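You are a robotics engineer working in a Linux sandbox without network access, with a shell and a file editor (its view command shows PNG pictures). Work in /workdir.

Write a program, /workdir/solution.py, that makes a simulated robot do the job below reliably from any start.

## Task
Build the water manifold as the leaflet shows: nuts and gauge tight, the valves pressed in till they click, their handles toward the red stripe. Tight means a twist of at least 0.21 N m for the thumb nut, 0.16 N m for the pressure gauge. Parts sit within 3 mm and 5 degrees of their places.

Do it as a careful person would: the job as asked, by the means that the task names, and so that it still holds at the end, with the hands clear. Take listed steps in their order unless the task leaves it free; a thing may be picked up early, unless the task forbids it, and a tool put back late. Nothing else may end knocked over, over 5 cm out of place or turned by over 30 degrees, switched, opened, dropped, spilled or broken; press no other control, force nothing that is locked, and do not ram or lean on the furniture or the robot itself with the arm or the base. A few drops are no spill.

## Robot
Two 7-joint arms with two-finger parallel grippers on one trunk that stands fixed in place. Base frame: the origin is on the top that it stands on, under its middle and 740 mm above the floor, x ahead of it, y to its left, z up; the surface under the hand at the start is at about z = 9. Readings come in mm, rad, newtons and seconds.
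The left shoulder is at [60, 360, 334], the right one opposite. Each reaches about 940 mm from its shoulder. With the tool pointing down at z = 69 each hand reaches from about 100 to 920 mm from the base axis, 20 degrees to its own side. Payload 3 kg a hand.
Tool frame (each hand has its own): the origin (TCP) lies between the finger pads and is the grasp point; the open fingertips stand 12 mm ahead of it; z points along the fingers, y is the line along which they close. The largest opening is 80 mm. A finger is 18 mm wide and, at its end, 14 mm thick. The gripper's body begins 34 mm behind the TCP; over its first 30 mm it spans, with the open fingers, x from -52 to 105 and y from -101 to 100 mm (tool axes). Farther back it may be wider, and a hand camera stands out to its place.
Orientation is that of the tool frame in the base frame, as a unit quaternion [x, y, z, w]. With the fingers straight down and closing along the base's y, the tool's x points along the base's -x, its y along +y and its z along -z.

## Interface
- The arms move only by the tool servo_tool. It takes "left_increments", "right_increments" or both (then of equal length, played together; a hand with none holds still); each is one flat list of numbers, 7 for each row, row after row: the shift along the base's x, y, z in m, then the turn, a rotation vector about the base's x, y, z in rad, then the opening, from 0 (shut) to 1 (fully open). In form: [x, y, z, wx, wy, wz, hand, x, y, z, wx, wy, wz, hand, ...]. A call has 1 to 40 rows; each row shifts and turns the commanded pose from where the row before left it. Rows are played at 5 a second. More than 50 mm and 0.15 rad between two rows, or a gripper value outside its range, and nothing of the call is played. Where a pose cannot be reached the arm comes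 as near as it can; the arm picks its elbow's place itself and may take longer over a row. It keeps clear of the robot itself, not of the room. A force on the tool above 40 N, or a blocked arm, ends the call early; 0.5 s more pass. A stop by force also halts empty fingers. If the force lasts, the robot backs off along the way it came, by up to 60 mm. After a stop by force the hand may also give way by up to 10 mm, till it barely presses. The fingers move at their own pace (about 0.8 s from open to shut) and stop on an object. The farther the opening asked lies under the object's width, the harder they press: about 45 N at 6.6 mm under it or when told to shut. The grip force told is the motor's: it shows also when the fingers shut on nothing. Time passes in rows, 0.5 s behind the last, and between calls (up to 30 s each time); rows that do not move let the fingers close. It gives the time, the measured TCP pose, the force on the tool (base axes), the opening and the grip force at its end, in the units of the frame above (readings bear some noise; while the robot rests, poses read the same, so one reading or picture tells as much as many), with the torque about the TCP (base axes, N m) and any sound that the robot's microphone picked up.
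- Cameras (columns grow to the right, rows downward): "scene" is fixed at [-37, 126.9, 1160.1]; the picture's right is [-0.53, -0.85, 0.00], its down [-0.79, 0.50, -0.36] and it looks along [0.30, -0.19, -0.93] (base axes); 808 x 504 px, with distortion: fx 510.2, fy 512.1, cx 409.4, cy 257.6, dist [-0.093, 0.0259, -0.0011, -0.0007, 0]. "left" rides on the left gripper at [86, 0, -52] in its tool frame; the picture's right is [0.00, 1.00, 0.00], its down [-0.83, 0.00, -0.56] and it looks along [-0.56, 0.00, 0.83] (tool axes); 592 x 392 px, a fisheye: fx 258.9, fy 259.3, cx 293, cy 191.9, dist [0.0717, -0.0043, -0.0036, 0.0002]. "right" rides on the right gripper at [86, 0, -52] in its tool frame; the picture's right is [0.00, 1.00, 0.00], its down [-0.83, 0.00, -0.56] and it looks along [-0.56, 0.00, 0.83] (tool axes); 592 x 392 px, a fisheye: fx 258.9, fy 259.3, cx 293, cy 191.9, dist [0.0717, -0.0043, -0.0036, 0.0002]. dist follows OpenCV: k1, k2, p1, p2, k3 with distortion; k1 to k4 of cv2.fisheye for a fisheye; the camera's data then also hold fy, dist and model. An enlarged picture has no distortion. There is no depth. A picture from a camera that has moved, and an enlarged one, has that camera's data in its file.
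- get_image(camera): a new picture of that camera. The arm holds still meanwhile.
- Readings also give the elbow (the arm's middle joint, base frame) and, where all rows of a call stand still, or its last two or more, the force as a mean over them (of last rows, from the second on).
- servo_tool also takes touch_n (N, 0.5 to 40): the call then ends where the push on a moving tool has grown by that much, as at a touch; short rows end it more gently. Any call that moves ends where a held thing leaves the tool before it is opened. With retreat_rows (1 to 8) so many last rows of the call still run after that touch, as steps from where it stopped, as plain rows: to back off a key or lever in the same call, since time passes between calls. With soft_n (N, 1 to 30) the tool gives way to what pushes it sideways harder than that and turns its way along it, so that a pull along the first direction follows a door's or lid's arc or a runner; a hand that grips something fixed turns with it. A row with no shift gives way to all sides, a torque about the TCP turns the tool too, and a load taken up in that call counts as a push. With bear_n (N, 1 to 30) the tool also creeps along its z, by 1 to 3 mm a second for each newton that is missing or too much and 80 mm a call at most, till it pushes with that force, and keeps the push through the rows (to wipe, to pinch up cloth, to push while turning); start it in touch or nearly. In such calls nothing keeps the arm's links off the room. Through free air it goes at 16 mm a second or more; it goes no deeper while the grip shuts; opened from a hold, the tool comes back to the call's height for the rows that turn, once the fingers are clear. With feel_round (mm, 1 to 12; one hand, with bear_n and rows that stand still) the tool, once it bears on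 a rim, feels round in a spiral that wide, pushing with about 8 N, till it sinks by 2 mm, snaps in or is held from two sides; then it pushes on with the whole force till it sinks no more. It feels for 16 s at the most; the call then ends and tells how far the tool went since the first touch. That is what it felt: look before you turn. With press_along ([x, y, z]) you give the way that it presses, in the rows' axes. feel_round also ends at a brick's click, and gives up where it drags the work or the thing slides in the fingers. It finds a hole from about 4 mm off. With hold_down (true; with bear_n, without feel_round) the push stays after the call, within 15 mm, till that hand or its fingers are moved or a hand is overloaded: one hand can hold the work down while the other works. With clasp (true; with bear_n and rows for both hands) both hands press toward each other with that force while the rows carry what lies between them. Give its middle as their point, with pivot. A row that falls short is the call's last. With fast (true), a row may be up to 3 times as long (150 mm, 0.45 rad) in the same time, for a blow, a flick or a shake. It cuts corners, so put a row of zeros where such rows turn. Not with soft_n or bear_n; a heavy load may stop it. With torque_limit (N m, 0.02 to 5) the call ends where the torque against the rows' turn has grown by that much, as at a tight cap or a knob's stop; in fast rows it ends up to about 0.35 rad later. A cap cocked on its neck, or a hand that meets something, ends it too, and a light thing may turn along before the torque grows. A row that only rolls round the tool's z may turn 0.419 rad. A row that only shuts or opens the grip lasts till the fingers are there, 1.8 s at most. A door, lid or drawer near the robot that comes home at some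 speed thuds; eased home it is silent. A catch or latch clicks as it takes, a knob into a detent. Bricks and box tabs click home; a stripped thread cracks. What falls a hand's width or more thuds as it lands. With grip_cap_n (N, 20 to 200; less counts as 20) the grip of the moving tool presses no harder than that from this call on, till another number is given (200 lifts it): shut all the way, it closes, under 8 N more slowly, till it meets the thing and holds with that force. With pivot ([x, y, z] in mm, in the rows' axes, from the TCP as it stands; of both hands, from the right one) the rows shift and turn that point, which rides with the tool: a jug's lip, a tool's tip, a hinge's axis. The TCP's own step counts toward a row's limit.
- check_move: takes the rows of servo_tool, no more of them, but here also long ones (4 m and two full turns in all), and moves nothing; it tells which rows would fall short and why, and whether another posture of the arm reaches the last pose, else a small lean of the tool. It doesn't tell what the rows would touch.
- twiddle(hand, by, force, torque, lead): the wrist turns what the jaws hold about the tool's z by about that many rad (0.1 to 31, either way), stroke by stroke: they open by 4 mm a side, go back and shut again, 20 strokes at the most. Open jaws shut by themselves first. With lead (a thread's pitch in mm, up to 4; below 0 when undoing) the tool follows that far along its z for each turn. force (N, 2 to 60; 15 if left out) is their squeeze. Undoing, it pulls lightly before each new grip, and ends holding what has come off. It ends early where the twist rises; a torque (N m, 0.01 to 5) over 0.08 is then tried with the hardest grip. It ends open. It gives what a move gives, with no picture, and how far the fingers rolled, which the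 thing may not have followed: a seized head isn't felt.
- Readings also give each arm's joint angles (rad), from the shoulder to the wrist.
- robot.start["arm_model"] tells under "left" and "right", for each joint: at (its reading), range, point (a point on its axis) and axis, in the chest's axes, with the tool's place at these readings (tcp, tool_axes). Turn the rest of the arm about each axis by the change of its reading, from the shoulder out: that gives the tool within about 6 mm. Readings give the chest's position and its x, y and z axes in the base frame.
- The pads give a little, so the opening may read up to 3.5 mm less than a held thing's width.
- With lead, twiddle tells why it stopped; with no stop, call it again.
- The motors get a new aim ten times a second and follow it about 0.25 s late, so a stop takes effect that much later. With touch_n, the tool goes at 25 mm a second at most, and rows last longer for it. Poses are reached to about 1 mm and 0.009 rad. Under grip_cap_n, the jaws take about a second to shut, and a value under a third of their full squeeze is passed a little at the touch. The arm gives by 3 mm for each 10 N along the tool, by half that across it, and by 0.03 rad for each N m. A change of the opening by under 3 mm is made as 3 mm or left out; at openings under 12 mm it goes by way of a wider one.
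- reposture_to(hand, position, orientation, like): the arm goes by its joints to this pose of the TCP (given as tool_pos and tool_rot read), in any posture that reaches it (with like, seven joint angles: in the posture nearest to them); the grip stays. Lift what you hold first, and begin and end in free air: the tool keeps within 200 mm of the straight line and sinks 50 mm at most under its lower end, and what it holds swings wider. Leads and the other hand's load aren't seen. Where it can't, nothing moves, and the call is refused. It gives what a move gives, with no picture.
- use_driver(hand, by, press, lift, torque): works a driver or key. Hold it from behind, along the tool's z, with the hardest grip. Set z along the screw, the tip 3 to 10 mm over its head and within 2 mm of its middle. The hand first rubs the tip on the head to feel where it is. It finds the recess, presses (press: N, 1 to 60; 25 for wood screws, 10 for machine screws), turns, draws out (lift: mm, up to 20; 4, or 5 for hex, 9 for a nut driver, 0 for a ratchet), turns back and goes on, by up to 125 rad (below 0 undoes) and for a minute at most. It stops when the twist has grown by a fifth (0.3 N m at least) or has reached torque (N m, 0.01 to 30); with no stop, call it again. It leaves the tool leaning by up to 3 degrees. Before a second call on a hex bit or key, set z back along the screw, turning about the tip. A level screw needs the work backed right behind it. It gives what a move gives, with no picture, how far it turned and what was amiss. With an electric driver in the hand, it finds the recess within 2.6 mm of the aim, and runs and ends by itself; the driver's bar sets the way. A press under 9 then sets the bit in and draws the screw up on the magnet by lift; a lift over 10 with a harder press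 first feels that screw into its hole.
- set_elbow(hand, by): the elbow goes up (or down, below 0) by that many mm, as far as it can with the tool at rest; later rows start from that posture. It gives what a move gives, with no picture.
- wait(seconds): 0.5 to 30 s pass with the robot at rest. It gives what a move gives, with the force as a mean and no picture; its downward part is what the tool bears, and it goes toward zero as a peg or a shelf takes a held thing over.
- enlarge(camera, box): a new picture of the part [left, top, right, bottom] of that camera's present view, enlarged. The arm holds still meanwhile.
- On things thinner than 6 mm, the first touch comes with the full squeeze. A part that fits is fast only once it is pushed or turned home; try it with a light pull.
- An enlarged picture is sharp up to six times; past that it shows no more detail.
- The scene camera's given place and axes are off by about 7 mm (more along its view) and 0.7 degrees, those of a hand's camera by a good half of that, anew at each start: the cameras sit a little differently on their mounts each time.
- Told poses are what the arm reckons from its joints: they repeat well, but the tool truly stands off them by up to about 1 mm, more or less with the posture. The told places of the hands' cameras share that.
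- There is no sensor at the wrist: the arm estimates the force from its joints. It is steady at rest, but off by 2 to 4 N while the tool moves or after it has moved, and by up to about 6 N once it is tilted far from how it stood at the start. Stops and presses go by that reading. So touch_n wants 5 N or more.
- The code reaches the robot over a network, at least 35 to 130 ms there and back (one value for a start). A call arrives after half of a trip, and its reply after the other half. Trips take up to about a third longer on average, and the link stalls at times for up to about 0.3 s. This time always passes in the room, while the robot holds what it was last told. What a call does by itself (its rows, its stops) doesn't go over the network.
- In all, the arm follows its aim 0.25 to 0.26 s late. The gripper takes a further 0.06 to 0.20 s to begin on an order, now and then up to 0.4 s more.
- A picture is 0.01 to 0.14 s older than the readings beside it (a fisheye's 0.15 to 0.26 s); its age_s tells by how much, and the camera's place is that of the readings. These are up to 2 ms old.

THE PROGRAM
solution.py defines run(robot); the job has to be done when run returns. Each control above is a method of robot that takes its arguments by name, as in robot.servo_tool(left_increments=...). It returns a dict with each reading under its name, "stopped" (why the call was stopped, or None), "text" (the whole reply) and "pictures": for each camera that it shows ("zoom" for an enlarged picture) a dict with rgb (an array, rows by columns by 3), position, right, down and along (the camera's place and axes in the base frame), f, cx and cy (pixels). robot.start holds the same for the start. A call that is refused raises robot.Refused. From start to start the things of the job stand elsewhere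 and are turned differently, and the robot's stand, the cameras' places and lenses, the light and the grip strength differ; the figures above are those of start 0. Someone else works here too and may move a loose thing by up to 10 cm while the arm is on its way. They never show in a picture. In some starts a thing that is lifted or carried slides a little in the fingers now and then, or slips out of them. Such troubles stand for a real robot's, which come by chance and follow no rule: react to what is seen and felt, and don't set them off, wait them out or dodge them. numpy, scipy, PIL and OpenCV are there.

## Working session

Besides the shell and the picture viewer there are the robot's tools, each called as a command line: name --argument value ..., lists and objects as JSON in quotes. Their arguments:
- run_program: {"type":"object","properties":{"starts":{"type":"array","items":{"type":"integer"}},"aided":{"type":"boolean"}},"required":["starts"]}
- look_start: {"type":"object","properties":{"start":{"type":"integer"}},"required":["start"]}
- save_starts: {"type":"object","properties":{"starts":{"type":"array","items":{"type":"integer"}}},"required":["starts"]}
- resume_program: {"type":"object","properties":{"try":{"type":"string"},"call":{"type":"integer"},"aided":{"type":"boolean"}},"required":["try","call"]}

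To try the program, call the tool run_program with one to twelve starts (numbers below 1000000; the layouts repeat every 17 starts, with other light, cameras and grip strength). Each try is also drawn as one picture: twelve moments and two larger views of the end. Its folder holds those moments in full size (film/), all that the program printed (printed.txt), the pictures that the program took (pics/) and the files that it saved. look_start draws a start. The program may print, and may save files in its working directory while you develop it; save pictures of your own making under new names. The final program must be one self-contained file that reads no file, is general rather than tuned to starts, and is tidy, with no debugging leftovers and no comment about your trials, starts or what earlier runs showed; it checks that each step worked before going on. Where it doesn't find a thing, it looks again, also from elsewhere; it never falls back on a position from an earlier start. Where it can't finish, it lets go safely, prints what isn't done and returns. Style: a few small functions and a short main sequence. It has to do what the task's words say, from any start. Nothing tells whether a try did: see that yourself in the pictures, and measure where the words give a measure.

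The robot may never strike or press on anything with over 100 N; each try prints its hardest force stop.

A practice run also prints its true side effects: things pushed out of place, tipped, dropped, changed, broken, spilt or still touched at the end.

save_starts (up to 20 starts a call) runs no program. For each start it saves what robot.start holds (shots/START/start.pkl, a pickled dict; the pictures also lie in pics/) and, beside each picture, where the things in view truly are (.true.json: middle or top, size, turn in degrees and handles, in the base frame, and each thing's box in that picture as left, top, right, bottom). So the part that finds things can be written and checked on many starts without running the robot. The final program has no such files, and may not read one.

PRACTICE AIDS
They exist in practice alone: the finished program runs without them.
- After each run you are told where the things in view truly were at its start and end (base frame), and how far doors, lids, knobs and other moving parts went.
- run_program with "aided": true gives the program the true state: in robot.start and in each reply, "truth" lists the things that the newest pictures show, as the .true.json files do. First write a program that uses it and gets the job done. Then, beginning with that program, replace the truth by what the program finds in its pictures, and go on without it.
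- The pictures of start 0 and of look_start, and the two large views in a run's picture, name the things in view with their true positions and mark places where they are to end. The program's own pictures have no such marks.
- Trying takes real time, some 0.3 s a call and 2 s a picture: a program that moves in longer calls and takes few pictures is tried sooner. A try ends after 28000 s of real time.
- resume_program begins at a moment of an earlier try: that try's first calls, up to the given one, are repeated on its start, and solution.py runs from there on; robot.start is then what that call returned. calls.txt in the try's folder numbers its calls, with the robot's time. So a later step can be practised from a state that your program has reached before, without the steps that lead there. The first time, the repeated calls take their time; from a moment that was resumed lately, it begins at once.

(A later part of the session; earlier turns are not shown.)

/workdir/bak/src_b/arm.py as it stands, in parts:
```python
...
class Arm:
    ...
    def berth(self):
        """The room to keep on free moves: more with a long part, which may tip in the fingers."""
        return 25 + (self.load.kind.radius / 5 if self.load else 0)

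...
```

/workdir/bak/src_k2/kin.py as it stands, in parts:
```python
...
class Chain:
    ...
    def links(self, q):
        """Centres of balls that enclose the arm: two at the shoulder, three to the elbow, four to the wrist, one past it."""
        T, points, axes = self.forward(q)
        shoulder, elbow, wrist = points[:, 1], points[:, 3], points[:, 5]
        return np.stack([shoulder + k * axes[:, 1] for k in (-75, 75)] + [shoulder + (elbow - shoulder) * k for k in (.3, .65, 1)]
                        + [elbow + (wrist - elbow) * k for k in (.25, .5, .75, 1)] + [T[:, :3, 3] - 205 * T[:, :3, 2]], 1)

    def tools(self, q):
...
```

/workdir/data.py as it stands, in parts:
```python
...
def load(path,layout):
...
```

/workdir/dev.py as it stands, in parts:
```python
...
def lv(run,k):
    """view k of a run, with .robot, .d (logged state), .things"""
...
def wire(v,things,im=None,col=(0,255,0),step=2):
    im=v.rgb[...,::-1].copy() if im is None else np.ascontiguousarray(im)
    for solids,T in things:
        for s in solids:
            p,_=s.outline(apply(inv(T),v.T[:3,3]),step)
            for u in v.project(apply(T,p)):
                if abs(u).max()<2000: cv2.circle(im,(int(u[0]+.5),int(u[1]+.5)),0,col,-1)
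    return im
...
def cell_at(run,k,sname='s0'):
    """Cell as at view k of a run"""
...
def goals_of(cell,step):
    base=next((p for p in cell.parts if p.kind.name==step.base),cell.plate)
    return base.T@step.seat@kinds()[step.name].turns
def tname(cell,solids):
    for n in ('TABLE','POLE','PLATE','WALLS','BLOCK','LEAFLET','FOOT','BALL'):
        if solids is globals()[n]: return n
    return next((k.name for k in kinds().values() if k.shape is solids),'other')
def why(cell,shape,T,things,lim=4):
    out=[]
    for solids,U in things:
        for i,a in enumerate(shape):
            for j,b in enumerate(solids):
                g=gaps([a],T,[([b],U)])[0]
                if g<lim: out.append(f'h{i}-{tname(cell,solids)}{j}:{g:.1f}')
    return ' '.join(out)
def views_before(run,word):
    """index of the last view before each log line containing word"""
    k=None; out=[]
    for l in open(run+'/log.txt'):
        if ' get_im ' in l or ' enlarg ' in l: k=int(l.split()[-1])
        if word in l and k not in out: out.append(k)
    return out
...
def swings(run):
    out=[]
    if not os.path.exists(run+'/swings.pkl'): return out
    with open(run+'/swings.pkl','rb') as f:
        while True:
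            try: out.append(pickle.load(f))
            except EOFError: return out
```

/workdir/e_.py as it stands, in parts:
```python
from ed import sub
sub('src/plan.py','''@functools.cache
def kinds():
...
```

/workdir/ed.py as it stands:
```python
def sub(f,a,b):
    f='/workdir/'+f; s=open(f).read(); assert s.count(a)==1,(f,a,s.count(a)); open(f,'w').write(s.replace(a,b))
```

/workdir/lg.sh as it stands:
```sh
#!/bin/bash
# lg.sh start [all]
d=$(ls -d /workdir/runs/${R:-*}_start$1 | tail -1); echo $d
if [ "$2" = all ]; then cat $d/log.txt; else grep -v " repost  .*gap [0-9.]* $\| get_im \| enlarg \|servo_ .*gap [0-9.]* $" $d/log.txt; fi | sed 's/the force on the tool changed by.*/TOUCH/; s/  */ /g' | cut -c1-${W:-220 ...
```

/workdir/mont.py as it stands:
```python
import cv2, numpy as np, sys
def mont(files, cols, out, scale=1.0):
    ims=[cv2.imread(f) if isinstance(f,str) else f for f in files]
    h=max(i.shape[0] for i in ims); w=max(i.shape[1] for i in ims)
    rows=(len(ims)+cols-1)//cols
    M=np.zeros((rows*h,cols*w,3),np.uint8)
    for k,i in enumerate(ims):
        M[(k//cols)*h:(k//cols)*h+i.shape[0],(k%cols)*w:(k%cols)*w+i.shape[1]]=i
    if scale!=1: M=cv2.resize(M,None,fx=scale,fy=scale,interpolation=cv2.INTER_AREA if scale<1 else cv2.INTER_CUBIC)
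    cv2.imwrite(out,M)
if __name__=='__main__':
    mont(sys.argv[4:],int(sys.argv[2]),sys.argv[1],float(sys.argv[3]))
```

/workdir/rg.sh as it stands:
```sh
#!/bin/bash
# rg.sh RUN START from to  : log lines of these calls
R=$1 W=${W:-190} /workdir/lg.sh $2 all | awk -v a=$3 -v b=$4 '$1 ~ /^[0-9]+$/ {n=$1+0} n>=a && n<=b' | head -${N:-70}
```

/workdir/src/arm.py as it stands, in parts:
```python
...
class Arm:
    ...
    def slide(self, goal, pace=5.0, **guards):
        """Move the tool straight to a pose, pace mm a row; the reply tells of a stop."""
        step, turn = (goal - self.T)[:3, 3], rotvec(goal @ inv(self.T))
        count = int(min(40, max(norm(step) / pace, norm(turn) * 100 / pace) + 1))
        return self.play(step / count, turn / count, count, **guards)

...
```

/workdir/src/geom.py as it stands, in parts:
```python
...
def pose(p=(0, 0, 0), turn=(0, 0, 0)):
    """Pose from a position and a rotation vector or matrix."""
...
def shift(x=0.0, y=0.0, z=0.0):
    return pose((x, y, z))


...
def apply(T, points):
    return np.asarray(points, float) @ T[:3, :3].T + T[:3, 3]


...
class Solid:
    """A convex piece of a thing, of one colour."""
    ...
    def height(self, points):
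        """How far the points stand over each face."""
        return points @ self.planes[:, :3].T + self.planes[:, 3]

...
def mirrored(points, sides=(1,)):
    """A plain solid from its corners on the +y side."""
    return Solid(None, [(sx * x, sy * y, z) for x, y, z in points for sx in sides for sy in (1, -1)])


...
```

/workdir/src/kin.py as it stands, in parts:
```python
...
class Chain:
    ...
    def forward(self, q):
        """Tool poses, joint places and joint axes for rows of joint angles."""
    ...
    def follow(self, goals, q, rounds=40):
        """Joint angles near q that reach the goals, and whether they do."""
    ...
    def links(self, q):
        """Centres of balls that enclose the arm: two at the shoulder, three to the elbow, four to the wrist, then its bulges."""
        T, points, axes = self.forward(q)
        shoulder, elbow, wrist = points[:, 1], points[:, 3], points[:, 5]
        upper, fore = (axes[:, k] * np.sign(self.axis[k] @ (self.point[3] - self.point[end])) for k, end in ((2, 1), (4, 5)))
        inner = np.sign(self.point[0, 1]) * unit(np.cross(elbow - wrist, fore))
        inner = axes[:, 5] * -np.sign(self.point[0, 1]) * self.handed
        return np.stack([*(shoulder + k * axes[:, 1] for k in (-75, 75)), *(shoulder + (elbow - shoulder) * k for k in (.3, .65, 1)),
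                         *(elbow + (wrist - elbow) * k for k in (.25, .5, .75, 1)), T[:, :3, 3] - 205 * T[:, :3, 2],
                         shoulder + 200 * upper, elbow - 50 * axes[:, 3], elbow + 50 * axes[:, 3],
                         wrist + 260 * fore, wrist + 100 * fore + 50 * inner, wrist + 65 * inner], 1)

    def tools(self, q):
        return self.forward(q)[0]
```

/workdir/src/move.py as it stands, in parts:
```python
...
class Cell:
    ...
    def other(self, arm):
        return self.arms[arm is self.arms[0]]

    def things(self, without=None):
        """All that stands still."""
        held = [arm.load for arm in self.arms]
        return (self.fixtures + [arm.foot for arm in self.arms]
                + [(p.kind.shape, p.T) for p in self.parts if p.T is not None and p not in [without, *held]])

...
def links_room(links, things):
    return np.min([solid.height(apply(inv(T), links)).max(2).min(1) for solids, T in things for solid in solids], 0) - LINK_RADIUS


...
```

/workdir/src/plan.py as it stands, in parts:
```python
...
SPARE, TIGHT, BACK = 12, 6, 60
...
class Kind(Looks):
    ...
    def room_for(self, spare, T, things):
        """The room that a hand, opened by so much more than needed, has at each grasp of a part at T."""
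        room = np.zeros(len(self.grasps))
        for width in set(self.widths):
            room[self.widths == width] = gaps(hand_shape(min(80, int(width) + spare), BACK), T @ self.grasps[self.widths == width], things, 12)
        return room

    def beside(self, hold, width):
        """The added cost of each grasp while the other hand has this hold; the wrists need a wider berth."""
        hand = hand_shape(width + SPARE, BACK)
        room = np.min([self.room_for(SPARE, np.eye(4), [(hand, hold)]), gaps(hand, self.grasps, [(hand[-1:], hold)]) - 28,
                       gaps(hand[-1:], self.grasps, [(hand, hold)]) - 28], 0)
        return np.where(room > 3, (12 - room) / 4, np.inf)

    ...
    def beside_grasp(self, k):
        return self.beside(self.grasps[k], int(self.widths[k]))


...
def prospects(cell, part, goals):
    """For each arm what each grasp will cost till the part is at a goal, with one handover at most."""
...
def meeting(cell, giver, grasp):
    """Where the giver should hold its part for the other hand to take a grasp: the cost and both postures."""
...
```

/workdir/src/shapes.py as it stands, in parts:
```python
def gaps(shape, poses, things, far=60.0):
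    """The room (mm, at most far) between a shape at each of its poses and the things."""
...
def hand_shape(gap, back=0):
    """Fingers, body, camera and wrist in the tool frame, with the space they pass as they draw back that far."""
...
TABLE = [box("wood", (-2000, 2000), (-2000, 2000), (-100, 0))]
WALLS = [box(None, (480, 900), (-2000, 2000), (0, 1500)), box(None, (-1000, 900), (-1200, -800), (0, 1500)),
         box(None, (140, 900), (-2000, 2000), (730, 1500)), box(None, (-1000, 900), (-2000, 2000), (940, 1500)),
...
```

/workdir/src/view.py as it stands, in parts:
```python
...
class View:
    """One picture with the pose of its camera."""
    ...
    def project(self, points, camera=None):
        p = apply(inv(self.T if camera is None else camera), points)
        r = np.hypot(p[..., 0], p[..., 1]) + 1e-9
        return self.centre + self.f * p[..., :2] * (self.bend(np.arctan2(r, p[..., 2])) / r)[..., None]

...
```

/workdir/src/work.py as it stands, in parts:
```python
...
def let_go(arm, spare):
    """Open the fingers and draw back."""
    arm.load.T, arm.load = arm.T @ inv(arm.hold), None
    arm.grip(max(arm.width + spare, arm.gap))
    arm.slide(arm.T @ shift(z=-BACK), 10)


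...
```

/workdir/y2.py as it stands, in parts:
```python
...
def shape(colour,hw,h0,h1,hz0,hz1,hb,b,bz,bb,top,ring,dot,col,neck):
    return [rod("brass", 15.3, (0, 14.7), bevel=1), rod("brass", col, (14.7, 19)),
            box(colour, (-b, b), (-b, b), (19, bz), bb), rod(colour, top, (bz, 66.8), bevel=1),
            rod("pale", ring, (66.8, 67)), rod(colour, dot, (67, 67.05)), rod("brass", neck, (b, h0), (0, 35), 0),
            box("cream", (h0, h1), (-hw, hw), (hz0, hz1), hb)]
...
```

```bash
cd /workdir && export OMP_NUM_THREADS=1 OPENBLAS_NUM_THREADS=1 && cp bak/src_k2/kin.py src/kin.py && python3 - <<'EOF'
from ed import sub
sub('src/kin.py','''        """Centres of balls that enclose the arm: two at the shoulder, three to the elbow, four to the wrist, one past it."""
        T, points, axes = self.forward(q)
        shoulder, elbow, wrist = points[:, 1], points[:, 3], points[:, 5]
        return np.stack([shoulder + k * axes[:, 1] for k in (-75, 75)] + [shoulder + (elbow - shoulder) * k for k in (.3, .65, 1)]
                        + [elbow + (wrist - elbow) * k for k in (.25, .5, .75, 1)] + [T[:, :3, 3] - 205 * T[:, :3, 2]], 1)
''','''        """Centres of balls that enclose the arm: two at the shoulder, three to the elbow, four to the wrist, then its bulges."""
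        T, points, axes = self.forward(q)
        shoulder, elbow, wrist = points[:, 1], points[:, 3], points[:, 5]
        _, across, upper, hinge, fore, inward, _ = axes.swapaxes(0, 1) * -np.sign(self.point[0, 1])
        return np.stack([*(shoulder + k * across for k in (-75, 75)), *(shoulder + (elbow - shoulder) * k for k in (.3, .65, 1)),
                         *(elbow + (wrist - elbow) * k for k in (.25, .5, .75, 1)), T[:, :3, 3] - 205 * T[:, :3, 2],
                         shoulder + 200 * upper, elbow - 50 * hinge, elbow + 50 * hinge,
                         wrist - 260 * fore, wrist - 100 * fore + 50 * inward, wrist + 65 * inward], 1)
''')
EOF
cat > a_.py <<'EOF'
from dev import *
def rooms(cell,a,q):
    L=a.chain.links(q[None]); out=[]
    for th in cell.things():
        if th is a.foot: continue
        for j,s in enumerate(th[0]):
            r=s.height(apply(inv(th[1]),L[0,2:])).max(1)-68
            if r.min()<45: out.append(f'{tname(cell,th[0])}{j} ball{r.argmin()+2} {r.min():.0f}')
    return q,a.chain.tools(q[None])[0][:3,3].round(),out
run='runs/034_start114'
cell=cell_at(run,33); a=cell.arms[1]
s=[s for s in swings(run) if s['n']==131][0]
for q in np.linspace(s['q0'],s['q1'],11)[:6]: print(*rooms(cell,a,q))
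run='runs/034_start103'
cell=cell_at(run,33); a=cell.arms[1]
for s in swings(run):
  if 130<s['n']<150 and s['arm']=='right': print(s['n'],*rooms(cell,a,s['q0'])); print('   ->',*rooms(cell,a,s['q1']))
# closest approaches in all swings
res=collections.defaultdict(list)
for run in sorted(glob.glob('runs/029_*')+glob.glob('runs/030_*')+glob.glob('runs/034_*')):
    cell=cell_at(run,30)
    for s in swings(run):
        if not s['ok']: continue
        a=cell.arms[s['arm']=='right']; L=a.chain.links(np.linspace(s['q0'],s['q2'],12))[:,2:]
        for th in cell.fixtures:
            for j,so in enumerate(th[0]):
                r=so.height(apply(inv(th[1]),L)).max(2).min(0)-68
                if r.min()<10: res[f'{tname(cell,th[0])}{j}'].append((round(r.min()),int(r.argmin()+2),run[5:8]+run[14:],s['n']))
for k,v in res.items(): print(k,len(v),sorted(v)[:6])
EOF
python3 a_.py
```

```text
[ 0.33 -0.53  0.11  2.44  0.1   1.38 -0.09] [ 376. -191.  381.] ['WALLS1 ball11 -4']
[ 0.32 -0.59  0.12  2.42  0.07  1.43 -0.08] [ 370. -200.  406.] ['WALLS1 ball11 -8']
[ 0.31 -0.65  0.13  2.4   0.03  1.48 -0.07] [ 362. -211.  430.] ['WALLS1 ball11 -11', 'WALLS2 ball9 36']
[ 0.29 -0.7   0.15  2.39 -0.    1.53 -0.06] [ 352. -222.  453.] ['WALLS1 ball11 -13']
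[ 0.28 -0.76  0.16  2.37 -0.03  1.58 -0.04] [ 341. -234.  476.] ['WALLS1 ball11 -15']
[ 0.27 -0.82  0.17  2.35 -0.07  1.63 -0.03] [ 328. -246.  498.] ['WALLS1 ball11 -17']
132 [ 0.   -0.9  -0.    2.4  -0.    1.64 -0.  ] [ 329. -360.  498.] ['WALLS1 ball11 12']
   -> [-0.31 -0.32  0.6   2.62 -0.35  1.13 -0.08] [ 413. -338.  241.] []
133 [-0.31 -0.32  0.59  2.62 -0.36  1.13 -0.09] [ 412. -337.  241.] []
   -> [-0.34 -0.07  1.21  2.48 -0.55  0.93 -0.08] [390. -73. 200.] []
134 [-0.34 -0.06  1.22  2.47 -0.55  0.94 -0.07] [390. -74. 200.] []
   -> [-0.58  0.53  1.43  2.79 -1.03  0.84  0.24] [ 221. -104.   78.] ['WALLS1 ball10 7']
147 [-0.98  0.53  1.88  2.84 -0.83  0.94  0.09] [ 223. -111.  132.] ['WALLS1 ball11 -33']
   -> [-0.43  0.54  1.51  2.24 -0.73  0.88 -0.45] [343. 104. 248.] ['WALLS1 ball10 20']
148 [-0.43  0.52  1.51  2.24 -0.71  0.87 -0.46] [344. 104. 249.] ['WALLS1 ball10 21']
   -> [ 0.23  0.45  0.95  1.74 -1.27  0.59 -1.88] [441. 281. 401.] []
149 [ 0.24  0.45  0.93  1.74 -1.26  0.58 -1.89] [441. 281. 401.] []
   -> [ 0.79  0.63  0.49  1.72 -0.31  0.63 -3.32] [295. 317. 186.] []
WALLS1 556 [(-33, 11, '034103', 147), (-30, 11, '02969', 614), (-30, 11, '02969', 615), (-30, 11, '02979', 377), (-29, 11, '02979', 339), (-29, 11, '034103', 164)]
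POLE2 295 [(-50, 15, '02981', 451), (-48, 15, '02981', 439), (-46, 15, '03498', 496), (-45, 15, '03498', 508), (-45, 15, '03498', 756), (-44, 15, '02981', 677)]
WALLS2 112 [(-16, 15, '02977', 786), (-13, 14, '02981', 407), (-13, 14, '02981', 408), (-12, 15, '03086', 261), (-12, 15, '03086', 262), (-10, 15, '034110', 181)]
WALLS0 3 [(7, 9, '02970', 12), (7, 9, '03496', 149), (8, 9, '03087', 12)]
WALLS3 5 [(-7, 15, '03090', 549), (-7, 15, '03090', 550), (5, 15, '02973', 586), (5, 15, '02973', 587), (8, 15, '03094', 292)]
LEAFLET0 1 [(-27, 15, '03496', 149)]
```

```bash
cd /workdir && export OMP_NUM_THREADS=1 OPENBLAS_NUM_THREADS=1 && ls runs/034_start114/film; W=150 ./rg.sh 034 114 126 136 | cut -c1-150; cat > a_.py <<'EOF'
from dev import *
import glob
fs=sorted(glob.glob('runs/034_start114/film/*.png'))
ims=[cv2.imread(f) for f in fs]; print(ims[0].shape)
cv2.imwrite('o.png',np.vstack([np.hstack([ims[0],ims[2]]),np.hstack([ims[4],ims[5]])]))
for s in swings('runs/034_start114'):
  if s['n'] in(131,): print(s['oq'],s['ogap'])
EOF
python3 a_.py
```

```text
00_0s.png
01_50s.png
02_87s.png
03_182s.png
04_310s.png
05_443s.png
06_808s.png
07_1096s.png
08_1364s.png
09_1686s.png
10_1973s.png
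11_2236s.png
126 282s/758 L repost [296.4 -0.4 247.5] F [ 2.8 -2.2 1.4] gap 41.3 
127 285s/760 L repost [144.9 127.7 621.9] F [ 1.6 -0.3 0.7] gap 41.3 
128 287s/761 R repost [ 497.4 -210.2 241.6] F [-1.3 -0.2 -0.2] gap 80.0 
130 288s/763 R get_im [ 497.3 -210.5 241.6] F [-1.6 -0.6 -0.4] gap 80.0 29
131 291s/766 R repost [ 376. -190.5 381.5] F [-0.8 0. -0.2] gap 80.0 
132 293s/769 R repost [ 322.6 -220. 480.8] F [-1. 0. -0.9] gap 80.0 the right forearm leant on something, up to 114 N | hardest press of base, trunk o
133 296s/771 R servo_ {'touch_n': 12} d=[ 0. 0. 50.] [ 322.2 -220.1 530.9] F [-2. 0.1 -0.7] gap 80.0 hardest press of base, trunk or arm so far: 64 N
134 297s/772 R repost [ 302.9 -317.1 622.4] F [ 0. 0.3 -1.6] gap 80.0 hardest press of base, trunk or arm so far: 64 N
135 300s/774 L repost [ 460.8 -142.9 224.1] F [ 0.2 -1.5 0.8] gap 41.3 hardest press of base, trunk or arm so far: 64 N
(400, 640, 3)
[ 1.21 -0.8   0.    2.    0.    1.94 -1.51] 41.3
```

View /workdir/o.png

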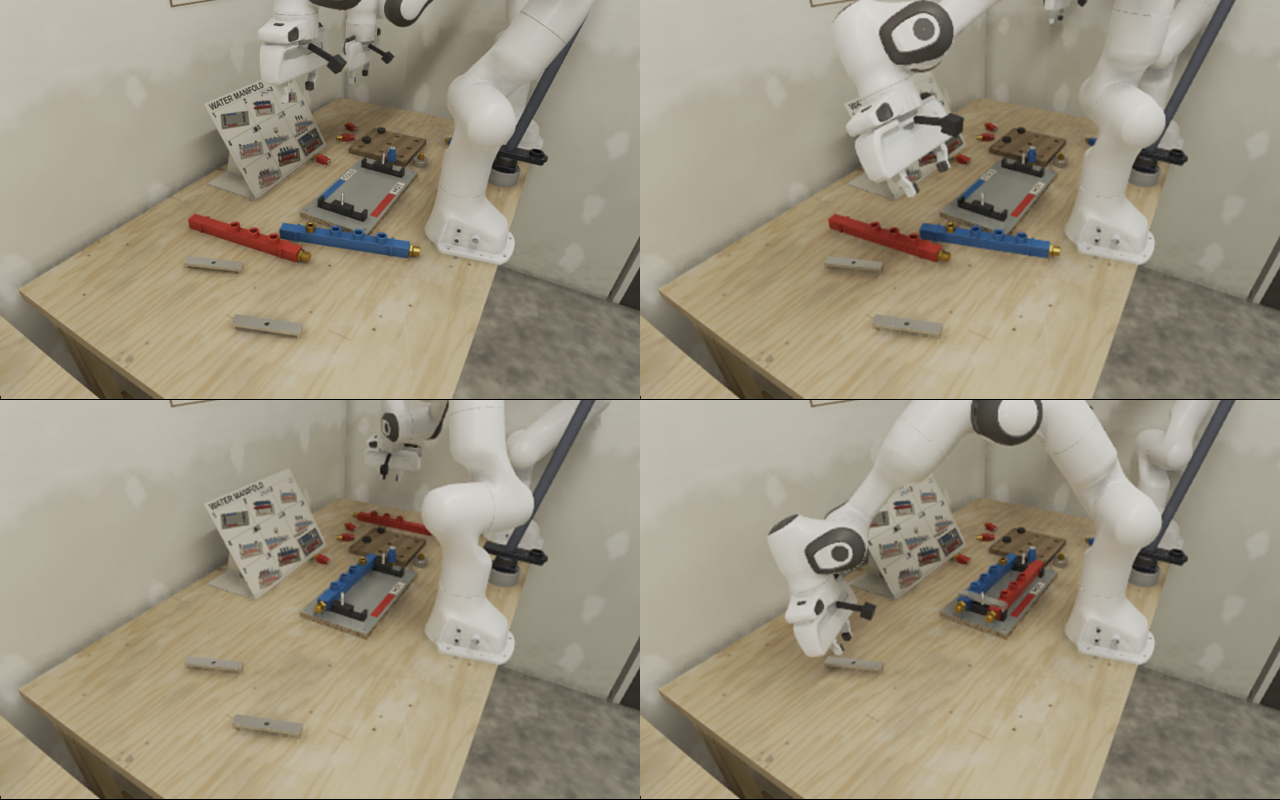

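```bash
cd /workdir && export OMP_NUM_THREADS=1 OPENBLAS_NUM_THREADS=1 && cat > a_.py <<'EOF'
from dev import *
n=0; out=[]
for run in sorted(glob.glob('runs/029_*')+glob.glob('runs/030_*')+glob.glob('runs/034_*')):
    for s in swings(run):
        if not s['ok']: continue
        n+=1; d=np.abs(s['q2']-s['q1']).max()
        out.append((d,run[5:8]+run[14:],s['n'],s['arm'],s['q1'],s['q2']-s['q1']))
out.sort(key=lambda o:-o[0]); D=np.array([o[0] for o in out]); print(n,[(t,(D>t).sum()) for t in(.03,.05,.1,.2,.5)])
for o in out[:40:3]: print(*o[1:])
cell=cell_at('runs/034_start114',33); a=cell.arms[1]
q=np.array([[ 0.39,-0.73,0.14,2.2,-0.09,1.75,0.04]]); q,_=a.chain.follow(shift(z=-50)@a.chain.tools(q),q,8); print(q,links_room(a.chain.links(q),[cell.fixtures[4]]))
EOF
python3 a_.py
```

```text
7548 [(0.03, np.int64(2259)), (0.05, np.int64(1063)), (0.1, np.int64(301)), (0.2, np.int64(69)), (0.5, np.int64(10))]
02981 597 left [ 0.42 -1.46 -0.67  2.06 -0.12  2.11 -1.38] [-0.82  0.6   0.06 -0.01  0.31  0.03 -0.79]
03090 467 right [-0.29 -0.02  1.35  2.57  1.04  0.47 -0.72] [ 0.66  0.01 -0.66  0.   -0.01 -0.02  0.01]
02973 561 right [ 1.07 -0.02 -0.61  2.73 -1.39 -0.31 -0.16] [-0.51 -0.    0.51  0.01  0.02 -0.01 -0.02]
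02973 560 right [ 0.8   0.    0.23  2.81  0.61 -0.11 -0.8 ] [-0.5   0.    0.51 -0.    0.04 -0.   -0.03]
02973 570 right [ 1.01  0.22  0.24  2.66 -0.19 -0.19 -0.42] [-0.11  0.01  0.19  0.    0.38  0.   -0.32]
02973 287 right [ 0.2  -0.02 -0.55  2.55  0.21  0.71 -2.31] [-0.37  0.    0.37 -0.    0.    0.   -0.  ]
03498 24 left [ 0.63 -1.25 -0.78  2.06 -0.46  1.88 -0.25] [-0.33  0.29  0.02  0.03  0.23 -0.13 -0.29]
03090 529 right [ 1.07  0.04 -0.45  2.78 -1.5  -0.29 -0.14] [-0.31 -0.01  0.31  0.02  0.05  0.01 -0.06]
034107 561 right [ 0.52 -0.01  0.75  2.58  0.97 -0.45 -1.02] [-0.28  0.    0.28 -0.01  0.02 -0.   -0.02]
034107 133 right [ 0.64 -0.9  -0.77  1.77 -0.45  2.01 -0.28] [-0.26  0.17  0.04  0.02  0.15 -0.08 -0.19]
03094 18 left [ 0.57 -0.05 -0.9   2.2   0.06  1.48  0.12] [-0.25  0.01  0.25 -0.    0.01  0.   -0.01]
034107 219 right [-0.85  0.04  0.29  2.49  0.24  0.68 -2.07] [ 0.24 -0.   -0.24 -0.    0.01  0.01 -0.  ]
034107 608 left [-0.28  0.74  1.68  2.68  1.86 -0.55 -1.63] [-0.   -0.16 -0.03 -0.05  0.24  0.13 -0.22]
034103 168 left [-0.76  0.04 -0.62  2.49  0.22  0.75 -2.49] [-0.23 -0.01  0.23 -0.   -0.01  0.    0.01]
[[ 0.4  -0.77  0.14  2.35 -0.08  1.64  0.06]] [-32.96]
```

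```bash
cd /workdir && export OMP_NUM_THREADS=1 OPENBLAS_NUM_THREADS=1 && cat > a_.py <<'EOF'
from dev import *
cell=cell_at('runs/034_start114',33)
A=[];B=[]
for run in sorted(glob.glob('runs/029_*')+glob.glob('runs/030_*')+glob.glob('runs/034_*')):
    S=swings(run)
    for a in cell.arms:
        s=[x for x in S if x['arm']==a.name]
        ok=[x for x in s if x['ok']]
        q1=np.array([x['q1'] for x in ok]); q2=np.array([x['q2'] for x in ok])
        d=(a.chain.links(q2)-a.chain.links(q1))[:,4]
        A+=[(norm(e),run[5:8]+run[14:],x['n'],a.name,x['q1'],e.round()) for e,x in zip(d,ok)]
        pairs=[(x,y) for x,y in zip(s,s[1:]) if x['ok'] and y['n']>x['n'] and np.abs(x['q2']-y['q0']).max()>.02]
        qa=np.array([x['q2'] for x,y in pairs]); qb=np.array([y['q0'] for x,y in pairs])
        qp,r=a.chain.follow(a.chain.tools(qb),qa,16); d=(a.chain.links(qb)-a.chain.links(qp))[:,4]
        B+=[(norm(e),run[5:8]+run[14:],x['n'],a.name,x['q2'],y['q0'][:4],e.round()) for e,(x,y),k in zip(d,pairs,r) if k]
for L in (A,B):
    L.sort(key=lambda o:-o[0]); D=np.array([o[0] for o in L]); print(len(D),[(t,int((D>t).sum())) for t in(10,20,30,40,60,100)])
    for o in L[:24:2]: print(*o[1:])
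EOF
python3 a_.py
```

```text
Traceback (most recent call last):
  File "/workdir/a_.py", line 14, in <module>
    qp,r=a.chain.follow(a.chain.tools(qb),qa,16); d=(a.chain.links(qb)-a.chain.links(qp))[:,4]
                        ~~~~~~~~~~~~~^^^^
  File "kin", line 101, in tools
    LOGH=[]
    
  File "kin", line 21, in forward
    for k,(shape,T) in enumerate(things):
    
ValueError: operands could not be broadcast together with shapes (0,) (7,) 
```

```bash
cd /workdir && export OMP_NUM_THREADS=1 OPENBLAS_NUM_THREADS=1 && sed -i 's/^        qa=np.array/        if not pairs: continue\n        qa=np.array/' a_.py && python3 a_.py
```

```text
7548 [(10, 90), (20, 22), (30, 13), (40, 13), (60, 10), (100, 7)]
02981 597 left [ 0.42 -1.46 -0.67  2.06 -0.12  2.11 -1.38] [  63. -204.  159.]
03084 664 left [ 0.63 -1.01 -0.6   1.97 -0.3   1.79 -1.74] [   9. -162.   64.]
03496 235 left [-1.58  1.62  2.09  2.4  -1.66  1.26 -0.62] [-54. -20. 105.]
03090 542 right [ 0.36 -0.93 -0.6   2.06  0.35  2.03  0.02] [23. 97. 41.]
034107 133 right [ 0.64 -0.9  -0.77  1.77 -0.45  2.01 -0.28] [ 2. 60. 34.]
034107 608 left [-0.28  0.74  1.68  2.68  1.86 -0.55 -1.63] [-37. -11.  28.]
03496 269 left [-1.67  1.38  2.26  2.56 -1.35  1.26 -0.79] [-27. -12.  34.]
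03496 179 left [ 1.33 -1.19 -0.98  2.98 -1.03  1.53 -0.36] [-14. -13.  21.]
03496 190 left [ 1.34 -1.19 -0.98  2.98 -1.03  1.53 -0.36] [-14. -13.  20.]
03496 322 left [ 1.32 -1.18 -0.98  2.99 -1.03  1.52 -0.36] [-12. -13.  20.]
03083 283 right [-0.67 -0.84  1.43  2.89  1.23  0.9  -1.93] [ 10. -14.  18.]
03087 602 left [-0.21 -1.    0.58  2.08  0.75  1.91 -1.18] [ 3. 17.  9.]
1408 [(10, 318), (20, 148), (30, 88), (40, 51), (60, 19), (100, 0)]
02978 485 left [-0.19  0.82  1.08  2.21 -1.95  0.43  0.98] [-0.35  0.64  1.22  2.35] [ 58.  61. -37.]
03496 311 left [ 1.27 -1.12 -0.93  3.   -0.99  1.45 -0.4 ] [ 1.27 -1.2  -0.67  2.84] [ 61.  49. -43.]
03496 168 left [ 1.27 -1.13 -0.94  3.   -0.99  1.46 -0.4 ] [ 1.27 -1.19 -0.66  2.83] [ 59.  46. -40.]
03496 179 left [ 1.28 -1.12 -0.94  2.99 -0.99  1.46 -0.4 ] [ 1.27 -1.19 -0.67  2.84] [ 58.  46. -40.]
02980 488 left [ 0.98  0.51  0.27  2.12 -0.26  0.54 -1.98] [0.55 0.52 0.56 2.27] [ 71.  33. -14.]
02981 257 right [ 1.01  0.56  0.22  1.83 -0.18  0.78 -0.77] [0.48 0.72 0.84 1.8 ] [ 64. -25. -27.]
034101 818 right [-0.4   0.64  1.36  2.8  -1.31  0.65 -1.01] [-0.5   0.74  1.47  2.81] [ 49. -32. -43.]
034105 236 right [ 1.    0.45  0.18  2.03 -0.13  0.67 -0.83] [0.46 0.56 0.75 2.  ] [ 57. -25. -17.]
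02972 270 left [ 0.81  0.36  0.22  2.19 -0.13  0.61 -0.95] [0.31 0.44 0.73 2.17] [ 52.  31. -12.]
034110 329 left [-0.84  0.7   0.78  2.65  1.44  1.37 -0.52] [-0.76  0.72  0.88  2.63] [  2.  54. -26.]
034105 302 left [ 0.88  0.21  0.19  2.43 -0.09  0.51 -0.95] [0.14 0.27 0.91 2.42] [51. 28. -8.]
034101 66 left [ 1.41  0.85 -1.42  2.79  1.11  0.96 -1.02] [ 1.68  0.94 -1.82  2.83] [-11.  29.  47.]
```

```bash
cd /workdir && export OMP_NUM_THREADS=1 OPENBLAS_NUM_THREADS=1; cat > a_.py <<'EOF'
from dev import *
ims=[]
P2=[rod(None, 104, (0, 90), sides=12), box(None, (-120, 72), (-36, 36), (90, 122)),Solid(None,[(x-0.2*(z-122),y,z) for x in(-35,25) for y in (-30,30) for z in (122,1200)])]
for s in range(17):
    st=pickle.load(open(f'shots/{s}/start.pkl','rb')); v=View(st['pictures']['scene'])
    u=v.project(np.array([[0,0,100.],[-100,0,600]])); H,W=v.rgb.shape[:2]
    ok=((u>0)&(u<[W,H])).all()
    print(s,v.T[:3,3].round(),ok,end='; ')
    if ok: ims.append(cv2.resize(wire(v,[(P2,np.eye(4))],step=6),(646,403)))
ims=ims[:4]; ims+= [ims[0]*0]*(-len(ims)%2)
cv2.imwrite('o.png',np.vstack([np.hstack(ims[i:i+2]) for i in range(0,len(ims),2)]))
EOF
python3 a_.py
```

```text
0 [ -37.  127. 1160.] True; 1 [-325. 1399.  678.] False; 2 [   5.   17. 1190.] False; 3 [  71. 1025.  483.] False; 4 [-58. 897. 364.] False; 5 [ 117. -120. 1227.] False; 6 [  40. 1094.  464.] False; 7 [-807. 2547. 1004.] True; 8 [ -61.   35. 1148.] True; 9 [ -82.  309. 1213.] True; 10 [ 192. 1271.  406.] False; 11 [  96. 1378.  476.] False; 12 [-325. 1478.  772.] False; 13 [  61.  -41. 1150.] False; 14 [   7.  -24. 1160.] False; 15 [163. 894. 490.] False; 16 [ -49. 1590.  439.] True; 
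```

View /workdir/o.png

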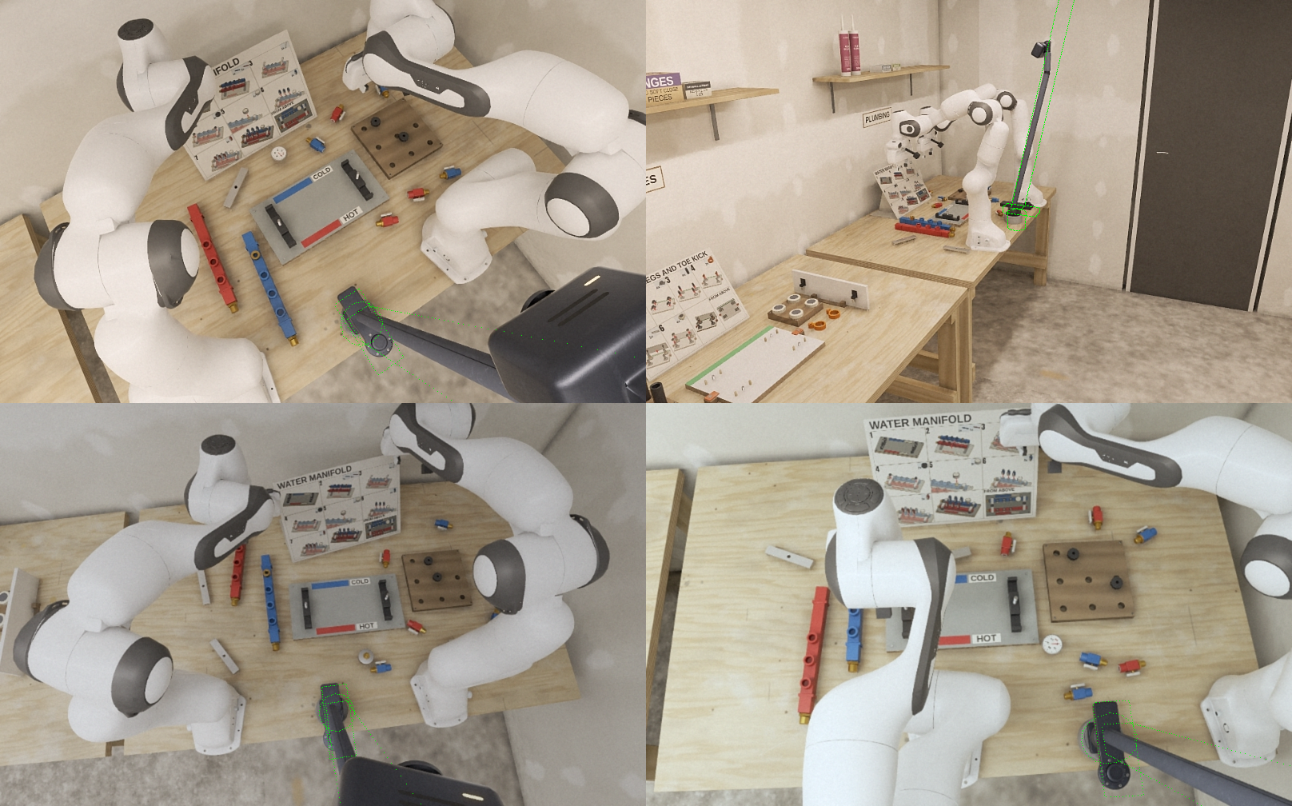

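```bash
cd /workdir && export OMP_NUM_THREADS=1 OPENBLAS_NUM_THREADS=1 && python3 - <<'EOF'
from ed import sub
sub('src/shapes.py','''box(None, (-120, 72), (-36, 36), (90, 122)),
        box(None, (-200, 25), (-45, 45), (122, 1200))]''','''box(None, (-120, 72), (-36, 36), (90, 122)),
        mirrored([(28, 36, 122), (-120, 36, 122), (-70, 36, 870), (-200, 36, 870)]), box(None, (-200, -40), (-90, 90), (870, 1000))]''')
sub('src/shapes.py','(-1200, -800), (0, 1500)','(-1200, -808), (0, 1500)')
EOF
cat > a_.py <<'EOF'
from dev import *
for run in ['runs/034_start94','runs/034_start103','runs/034_start111','runs/034_start114']:
    k=views_before(run,'TROUBLE no way')[0]; cell=cell_at(run,k); g=[a for a in cell.arms if a.load][0]; t=cell.other(g); kind=g.load.kind
    goals=goals_of(cell,STEPS[1]); print(run,g.name,g.hold[:3,3],g.hold[:3,2],g.hold[:3,0])
    pr=prospects(cell,g.load,goals)[t]; b=kind.beside(g.hold,round(g.gap)+1); c=pr+b
    k0=np.argmin([np.abs((G-g.hold)/[1,1,1,60]).sum() for G in kind.grasps]); b0=kind.beside_grasp(int(k0))
    for k in np.argsort(c)[:4]: print('  now',c[k].round(1),kind.grasps[k][:3,3],kind.grasps[k][:3,2],round(meeting(cell,g,kind.grasps[k])[0],1) if c[k]<np.inf else '')
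    for k in np.argsort(pr+b0)[:2]: print('  planned',(pr+b0)[k].round(1),b0[k],kind.grasps[k][:3,3],kind.grasps[k][:3,2],kind.grasps[k][:3,0])
EOF
python3 a_.py; W=170 ./rg.sh 034 107 800 816 | grep -v "get_im\|enlarg"
```

```text
runs/034_start94 left [  0.   -20.6   42.42] [ 0.    0.5  -0.87] [0.   0.87 0.5 ]
  now inf [ 0.  8. 20.] [ 0.  0. -1.] 
  now inf [ 0.  8. 26.] [ 0.  0. -1.] 
  now inf [ 0.  8. 31.] [ 0.  0. -1.] 
  now inf [ 0.  8. 20.] [ 0.    0.26 -0.97] 
  planned inf inf [ 0.  8. 20.] [ 0.  0. -1.] [-0.  1.  0.]
  planned inf inf [ 0.  8. 26.] [ 0.  0. -1.] [-0.  1.  0.]
runs/034_start103 left [  0.   -20.11  41.92] [ 0.    0.5  -0.87] [0.   0.87 0.5 ]
  now inf [ 0.  8. 20.] [ 0.  0. -1.] 
  now inf [ 0.  8. 26.] [ 0.  0. -1.] 
  now inf [ 0.  8. 31.] [ 0.  0. -1.] 
  now inf [ 0.  8. 20.] [ 0.    0.26 -0.97] 
  planned inf inf [ 0.  8. 20.] [ 0.  0. -1.] [-0.  1.  0.]
  planned inf inf [ 0.  8. 26.] [ 0.  0. -1.] [-0.  1.  0.]
runs/034_start111 left [ -0.25 -22.97  41.09] [ 0.    0.65 -0.76] [0.   0.76 0.65]
  now inf [ 0.  8. 20.] [ 0.  0. -1.] 
  now inf [ 0.  8. 26.] [ 0.  0. -1.] 
  now inf [ 0.  8. 31.] [ 0.  0. -1.] 
  now inf [ 0.  8. 20.] [ 0.    0.26 -0.97] 
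  planned inf inf [ 0.  8. 20.] [ 0.  0. -1.] [-0.  1.  0.]
  planned inf inf [ 0.  8. 26.] [ 0.  0. -1.] [-0.  1.  0.]
runs/034_start114 left [  0.   -20.48  42.84] [ 0.    0.5  -0.87] [0.   0.87 0.5 ]
  now inf [ 0.  8. 20.] [ 0.  0. -1.] 
  now inf [ 0.  8. 26.] [ 0.  0. -1.] 
  now inf [ 0.  8. 31.] [ 0.  0. -1.] 
  now inf [ 0.  8. 20.] [ 0.    0.26 -0.97] 
  planned inf inf [ 0.  8. 20.] [ 0.  0. -1.] [-0.  1.  0.]
  planned inf inf [ 0.  8. 26.] [ 0.  0. -1.] [-0.  1.  0.]
800 1985s/3171 L servo_ d=[0. 0. 0.] [459.5 359.9 397.7] F [ 0.1 1.2 -1.2] gap 33.6 
801 1988s/3178 R repost [ 549.8 -139.9 346. ] F [ 1.3 -1.3 1.4] gap 66.8 
802 1991s/3181 R repost [379.9 161.6 179.8] F [3.5 0.9 1.1] gap 66.8 
803 1993s/3185 L repost [387. 247.8 223.1] F [ 0.5 3.5 -0.9] gap 33.6 
 # hold red valve [-0.17 0.3 0.23] [-0.03 -0.1 0.05] q 0.78 ERR [ 0.4 -0.2 -0.1] tilt 52/54
 # taker sees [ 0.16 0.11 -0.01] [-0.02 0.05 0.02] q 0.83 ERR [ 0.1 -0.3 -0.1] tilt 52/54
808 1998s/3193 L servo_ {'touch_n': 8} d=[ -3.14 -36.4 -17.21] [384. 211.1 205.6] F [ 2. 2.8 -2.7] gap 33.6 
809 1999s/3194 L servo_ {'touch_n': 8} d=[ -1.79 -17.86 -7.84] [383.2 193.4 197.6] F [-0.4 2.7 -1.6] gap 33.6 
810 2001s/3197 L servo_ d=[0. 0. 0.] [382.5 193.4 197.6] F [-0.8 4.2 -2.1] gap 21.2 
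811 2002s/3198 R servo_ d=[0. 0. 0.] [380.9 159.1 178.3] F [ 5.2 -5.2 -3.2] gap 78.0 
812 2004s/3200 R servo_ d=[-39.5 -28.65 34.92] [367.3 147.9 191.1] F [ 2.5 -0.5 0.9] gap 78.8 stopped in row 5 (right hand): the force on the tool passed its limit at 47 
813 2006s/3204 L servo_ {'touch_n': 10} d=[ 26.72 15.05 -24.11] [402.6 201.8 179.6] F [-0.5 4.1 -2.4] gap 20.8 
 # hold red valve [ 0.14 -0.36 -0.2 ] [0.03 0.21 0.03] q 0.89 ERR [-0.1 -0.1 -0.5] tilt 53/54
816 2010s/3210 R repost [ 568.7 -211.7 349.3] F [ 1.8 0.1 -1. ] gap 78.8 
```

```bash
cd /workdir && export OMP_NUM_THREADS=1 OPENBLAS_NUM_THREADS=1 && cat > a_.py <<'EOF'
from dev import *
run='runs/034_start107'
ks=views_before(run,'passed its limit'); k=ks[0]; cell=cell_at(run,k); L,R=cell.arms
TL=pose((382.5,193.4,197.6),L.T[:3,:3]); 
for p in [(380.9,159.1,178.3),(367.3,147.9,191.1),(361,144,196)]:
    TR=pose(p,R.T[:3,:3]); print(why(cell,hand_shape(79),TR,[(hand_shape(21),TL)],45))
print(inv(TL)@TR)
ims=[]
for j in (k-1,k,k+1):
    v=lv(run,j); ims.append(cv2.resize(wire(v,[t for t in v.robot if t[0] is not BALL]),(640,424)))
cv2.imwrite('o.png',np.hstack(ims[1:]))
EOF
python3 a_.py
```

```text
h1-other0:-1.2 h1-other1:-1.3 h1-other2:16.6 h1-other4:32.9 h2-other0:22.5 h2-other1:31.8 h2-other2:22.1 h2-other3:6.8 h4-other0:33.5
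h1-other0:4.1 h1-other1:7.5 h1-other2:22.5 h1-other3:44.8 h2-other0:44.3 h2-other2:43.0 h2-other3:7.3
h1-other0:12.3 h1-other1:16.4 h1-other2:24.5 h1-other3:42.1 h2-other3:7.1
[[ 0.25 -0.26 -0.93 24.96]
 [-0.96  0.   -0.26  7.86]
 [ 0.07  0.97 -0.25 47.12]
 [ 0.    0.    0.    1.  ]]
```

View /workdir/o.png

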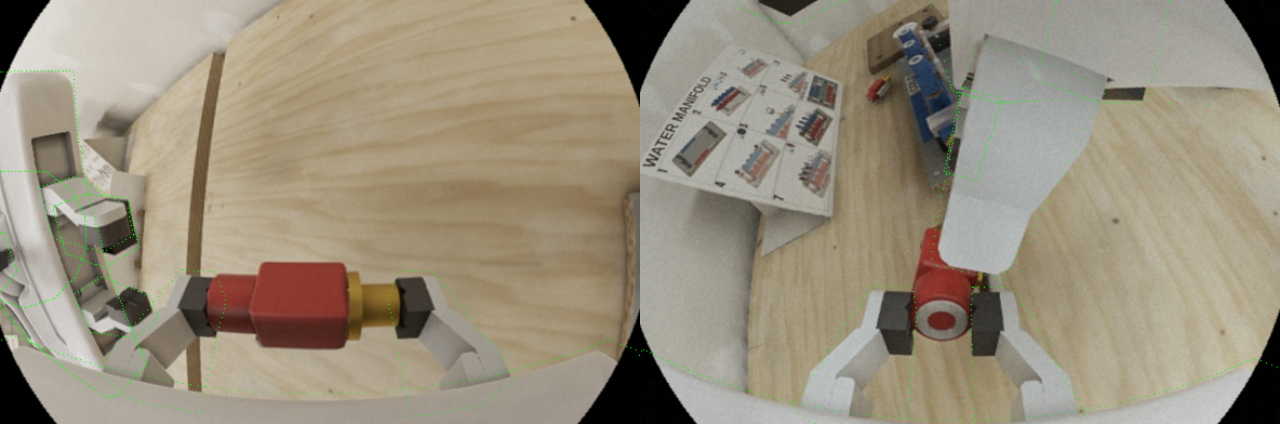

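```bash
cd /workdir && export OMP_NUM_THREADS=1 OPENBLAS_NUM_THREADS=1 && python3 - <<'EOF'
from ed import sub
sub('src/plan.py','''the wrists need a wider berth."""
        hand = hand_shape(width + SPARE, BACK)
        room = np.min([self.room_for(SPARE, np.eye(4), [(hand, hold)]), gaps(hand, self.grasps, [(hand[-1:], hold)]) - 28,
                       gaps(hand[-1:], self.grasps, [(hand, hold)]) - 28], 0)
''','''cameras and wrists need a wider berth."""
        hand = hand_shape(width + SPARE, BACK)
        room = np.min([gaps(mine, self.grasps, [(theirs, hold)], berth + 12) - berth for k, berth in ((3, 11), (5, 28))
                       for mine, theirs in ((hand, [hand[k]]), ([hand[k]], hand))] + [self.room_for(SPARE, np.eye(4), [(hand, hold)])], 0)
''')
sub('src/work.py','arm.slide(arm.T @ shift(z=-BACK), 10)','arm.slide(arm.T @ shift(z=-BACK), touch_n=20)')
EOF
n=$(grep -n "slipped out" runs/034_start99/log.txt | tail -1 | cut -d: -f1); sed -n "$((n-14)),\$p" runs/034_start99/log.txt | grep -v "get_im\|enlarg" | sed 's/  */ /g' | cut -c1-170 | head -40; grep END runs/034_start99/log.txt | tail -7;  grep -c "slipped out" runs/034_*/log.txt | tr '\n' ' '
```

```text
 # last look [ 0.27 0.25 -0.39] [0. 0. 0.45] q 0.87 ERR [ 1.4 0. -0.1] tilt 90/91
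692 1676s/2837 R servo_ {'touch_n': 8} d=[ 0.6 0.27 -40.4 ] [ 597.4 -321.3 35.4] F [0.1 0.5 2.6] gap 26.4 
693 1677s/2838 R servo_ {'touch_n': 8} d=[ -0.51 0.87 -19.5 ] [ 597.1 -319.8 16. ] F [ 0.6 -0.3 2.1] gap 26.4 
694 1678s/2840 R servo_ d=[0. 0. 0.] [ 597. -319.8 16.1] F [ 0.7 -0.4 2.3] gap 14.5 
695 1680s/2842 R servo_ {'touch_n': 15} d=[ 0. 0. 15.] [ 597. -320.5 31.2] F [-0.7 -0.3 0. ] gap 14.5 
696 1683s/2846 R servo_ {'touch_n': 20} d=[ 0.29 -0.08 60.37] [ 596.7 -320.1 91.2] F [ 0.8 0.6 -1.9] gap 14.5 
 # hold blue valve [-0.1 -0. -0.19] [ 0. 0.21 -0.01] q 0.90 ERR [ 1.1 -0.5 -0.1] tilt 90/91
 # meet 35 [ 6. 0. 44.] [ 0. 0. -1.] [[ 0.14 0.8 -0.58]
 [444.36 -62.37 233.31]]
699 1688s/2857 L servo_ d=[0. 0. 0.] [232.4 153.6 497.5] F [0. 0.7 2.9] gap 46.7 
700 1692s/2864 R repost [ 560.1 -482.6 210.6] F [-0.9 1.8 -1.5] gap 14.5 
REFUSED right the blue valve has slipped out
 # TROUBLE the blue valve has slipped out
701 1695s/2868 R servo_ d=[0. 0. 0.] [ 559.8 -398.7 211.2] F [-0.8 1.7 0. ] gap 0.0 
702 1698s/2870 R servo_ {'touch_n': 15} d=[ 0. 0. 60.] [ 560.3 -399.1 270.5] F [-2.9 0. 0.8] gap 0.0 
703 1700s/2872 R servo_ d=[0. 0. 0.] [ 560.3 -399.1 270.4] F [-2.9 0. 0.8] gap 79.8 
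704 1702s/2874 R repost [ 576.9 -377. 251.1] F [-1. -0.9 0.2] gap 79.8 
707 1706s/2879 R repost [ 467.4 -345.4 228. ] F [ 2.4 -1.7 0.6] gap 79.8 
 # search blue valve [ 781.29 -298.86 11.74] [ 0.12 -0.99 -0.02] score 0.97 ERR [ 1.3 2.1 -0.3] tilt 91/91
710 1714s/2892 R repost [ 656.7 -305.3 262.4] F [-1.9 1. -1.9] gap 79.8 
713 1718s/2898 R repost [ 642.8 -418.2 224. ] F [-0.6 0.5 -0.2] gap 79.8 
 # search blue valve [ 780.61 -301. 12.5 ] [ 0. -1. 0.] score 1.14 ERR [ 0.6 -0. 0.5] tilt 90/91
 # TROUBLE no way was found
716 1741s/2945 R repost [ 694.9 -390.9 262.8] F [0. 0.9 1.8] gap 79.8 
719 1745s/2949 R repost [ 658.5 -324.8 262.9] F [0.2 0.5 1.1] gap 79.8 
 # search blue valve [ 780.87 -300.75 12.44] [ 0. -1. 0.] score 1.09 ERR [0.9 0.3 0.4] tilt 90/91
 # TROUBLE no way was found
722 1774s/2999 R repost [ 660.7 -334.5 264.4] F [0.5 0. 0. ] gap 79.8 
725 1778s/3003 R repost [ 665. -442.1 225.2] F [-0.8 -0.1 0.2] gap 79.8 
 # search blue valve [ 780.95 -300.82 12.34] [ 0. -1. 0.] score 1.23 ERR [1. 0.2 0.3] tilt 90/91
 # TROUBLE no way was found
728 1808s/3079 R repost [ 692.7 -389. 263.9] F [ 0.3 -0.3 -0.9] gap 79.8 
731 1813s/3084 R repost [ 601.4 -269.5 224.5] F [0.8 0.6 1.2] gap 79.8 
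 # search blue valve [ 780.94 -300.93 12.37] [ 0. -1. -0.] score 0.99 ERR [0.9 0.1 0.4] tilt 90/91
 # TROUBLE no way was found
734 1840s/3150 R repost [ 658.4 -278. 262.5] F [-1.7 -1.5 0.9] gap 79.8 
737 1844s/3155 R repost [ 646.5 -425. 224.7] F [0.4 0.4 0.7] gap 79.8 
 # search blue valve [ 780.24 -300.38 12.35] [-0. -1. -0.] score 1.06 ERR [0.2 0.6 0.3] tilt 90/91
 # TROUBLE no way was found
740 1868s/3197 R repost [ 674.7 -366.1 262.5] F [ 1.7 -0.6 -1.7] gap 79.8 
  # END hot outlet valve [ 205.5 -112.4   12.8] 95.0 91
  # END cold outlet valve [39.9 34.2 90.6] -90.0 0
  # END cold outlet valve [ 439.2 -213.1   13.1] 11.0 91
  # END cold outlet valve [40.1 90.2 90.5] -89.0 0
  # END thumb nut [  -0.6 -135.7   73.8] -114.0 0
  # END thumb nut [  0.2 134.3  73.4] -47.0 0
  # END pressure gauge [ 44.5 -84.8  85.8] 19.0 0
runs/034_start101/log.txt:2 runs/034_start103/log.txt:2 runs/034_start105/log.txt:0 runs/034_start107/log.txt:0 runs/034_start110/log.txt:0 runs/034_start111/log.txt:0 runs/034_start113/log.txt:0 runs/034_start114/log.txt:0 runs/034_start94/log.txt:0 runs/034_start96/log.txt:2 runs/034_start98/log.txt:2 runs/034_start99/log.txt:4 
```

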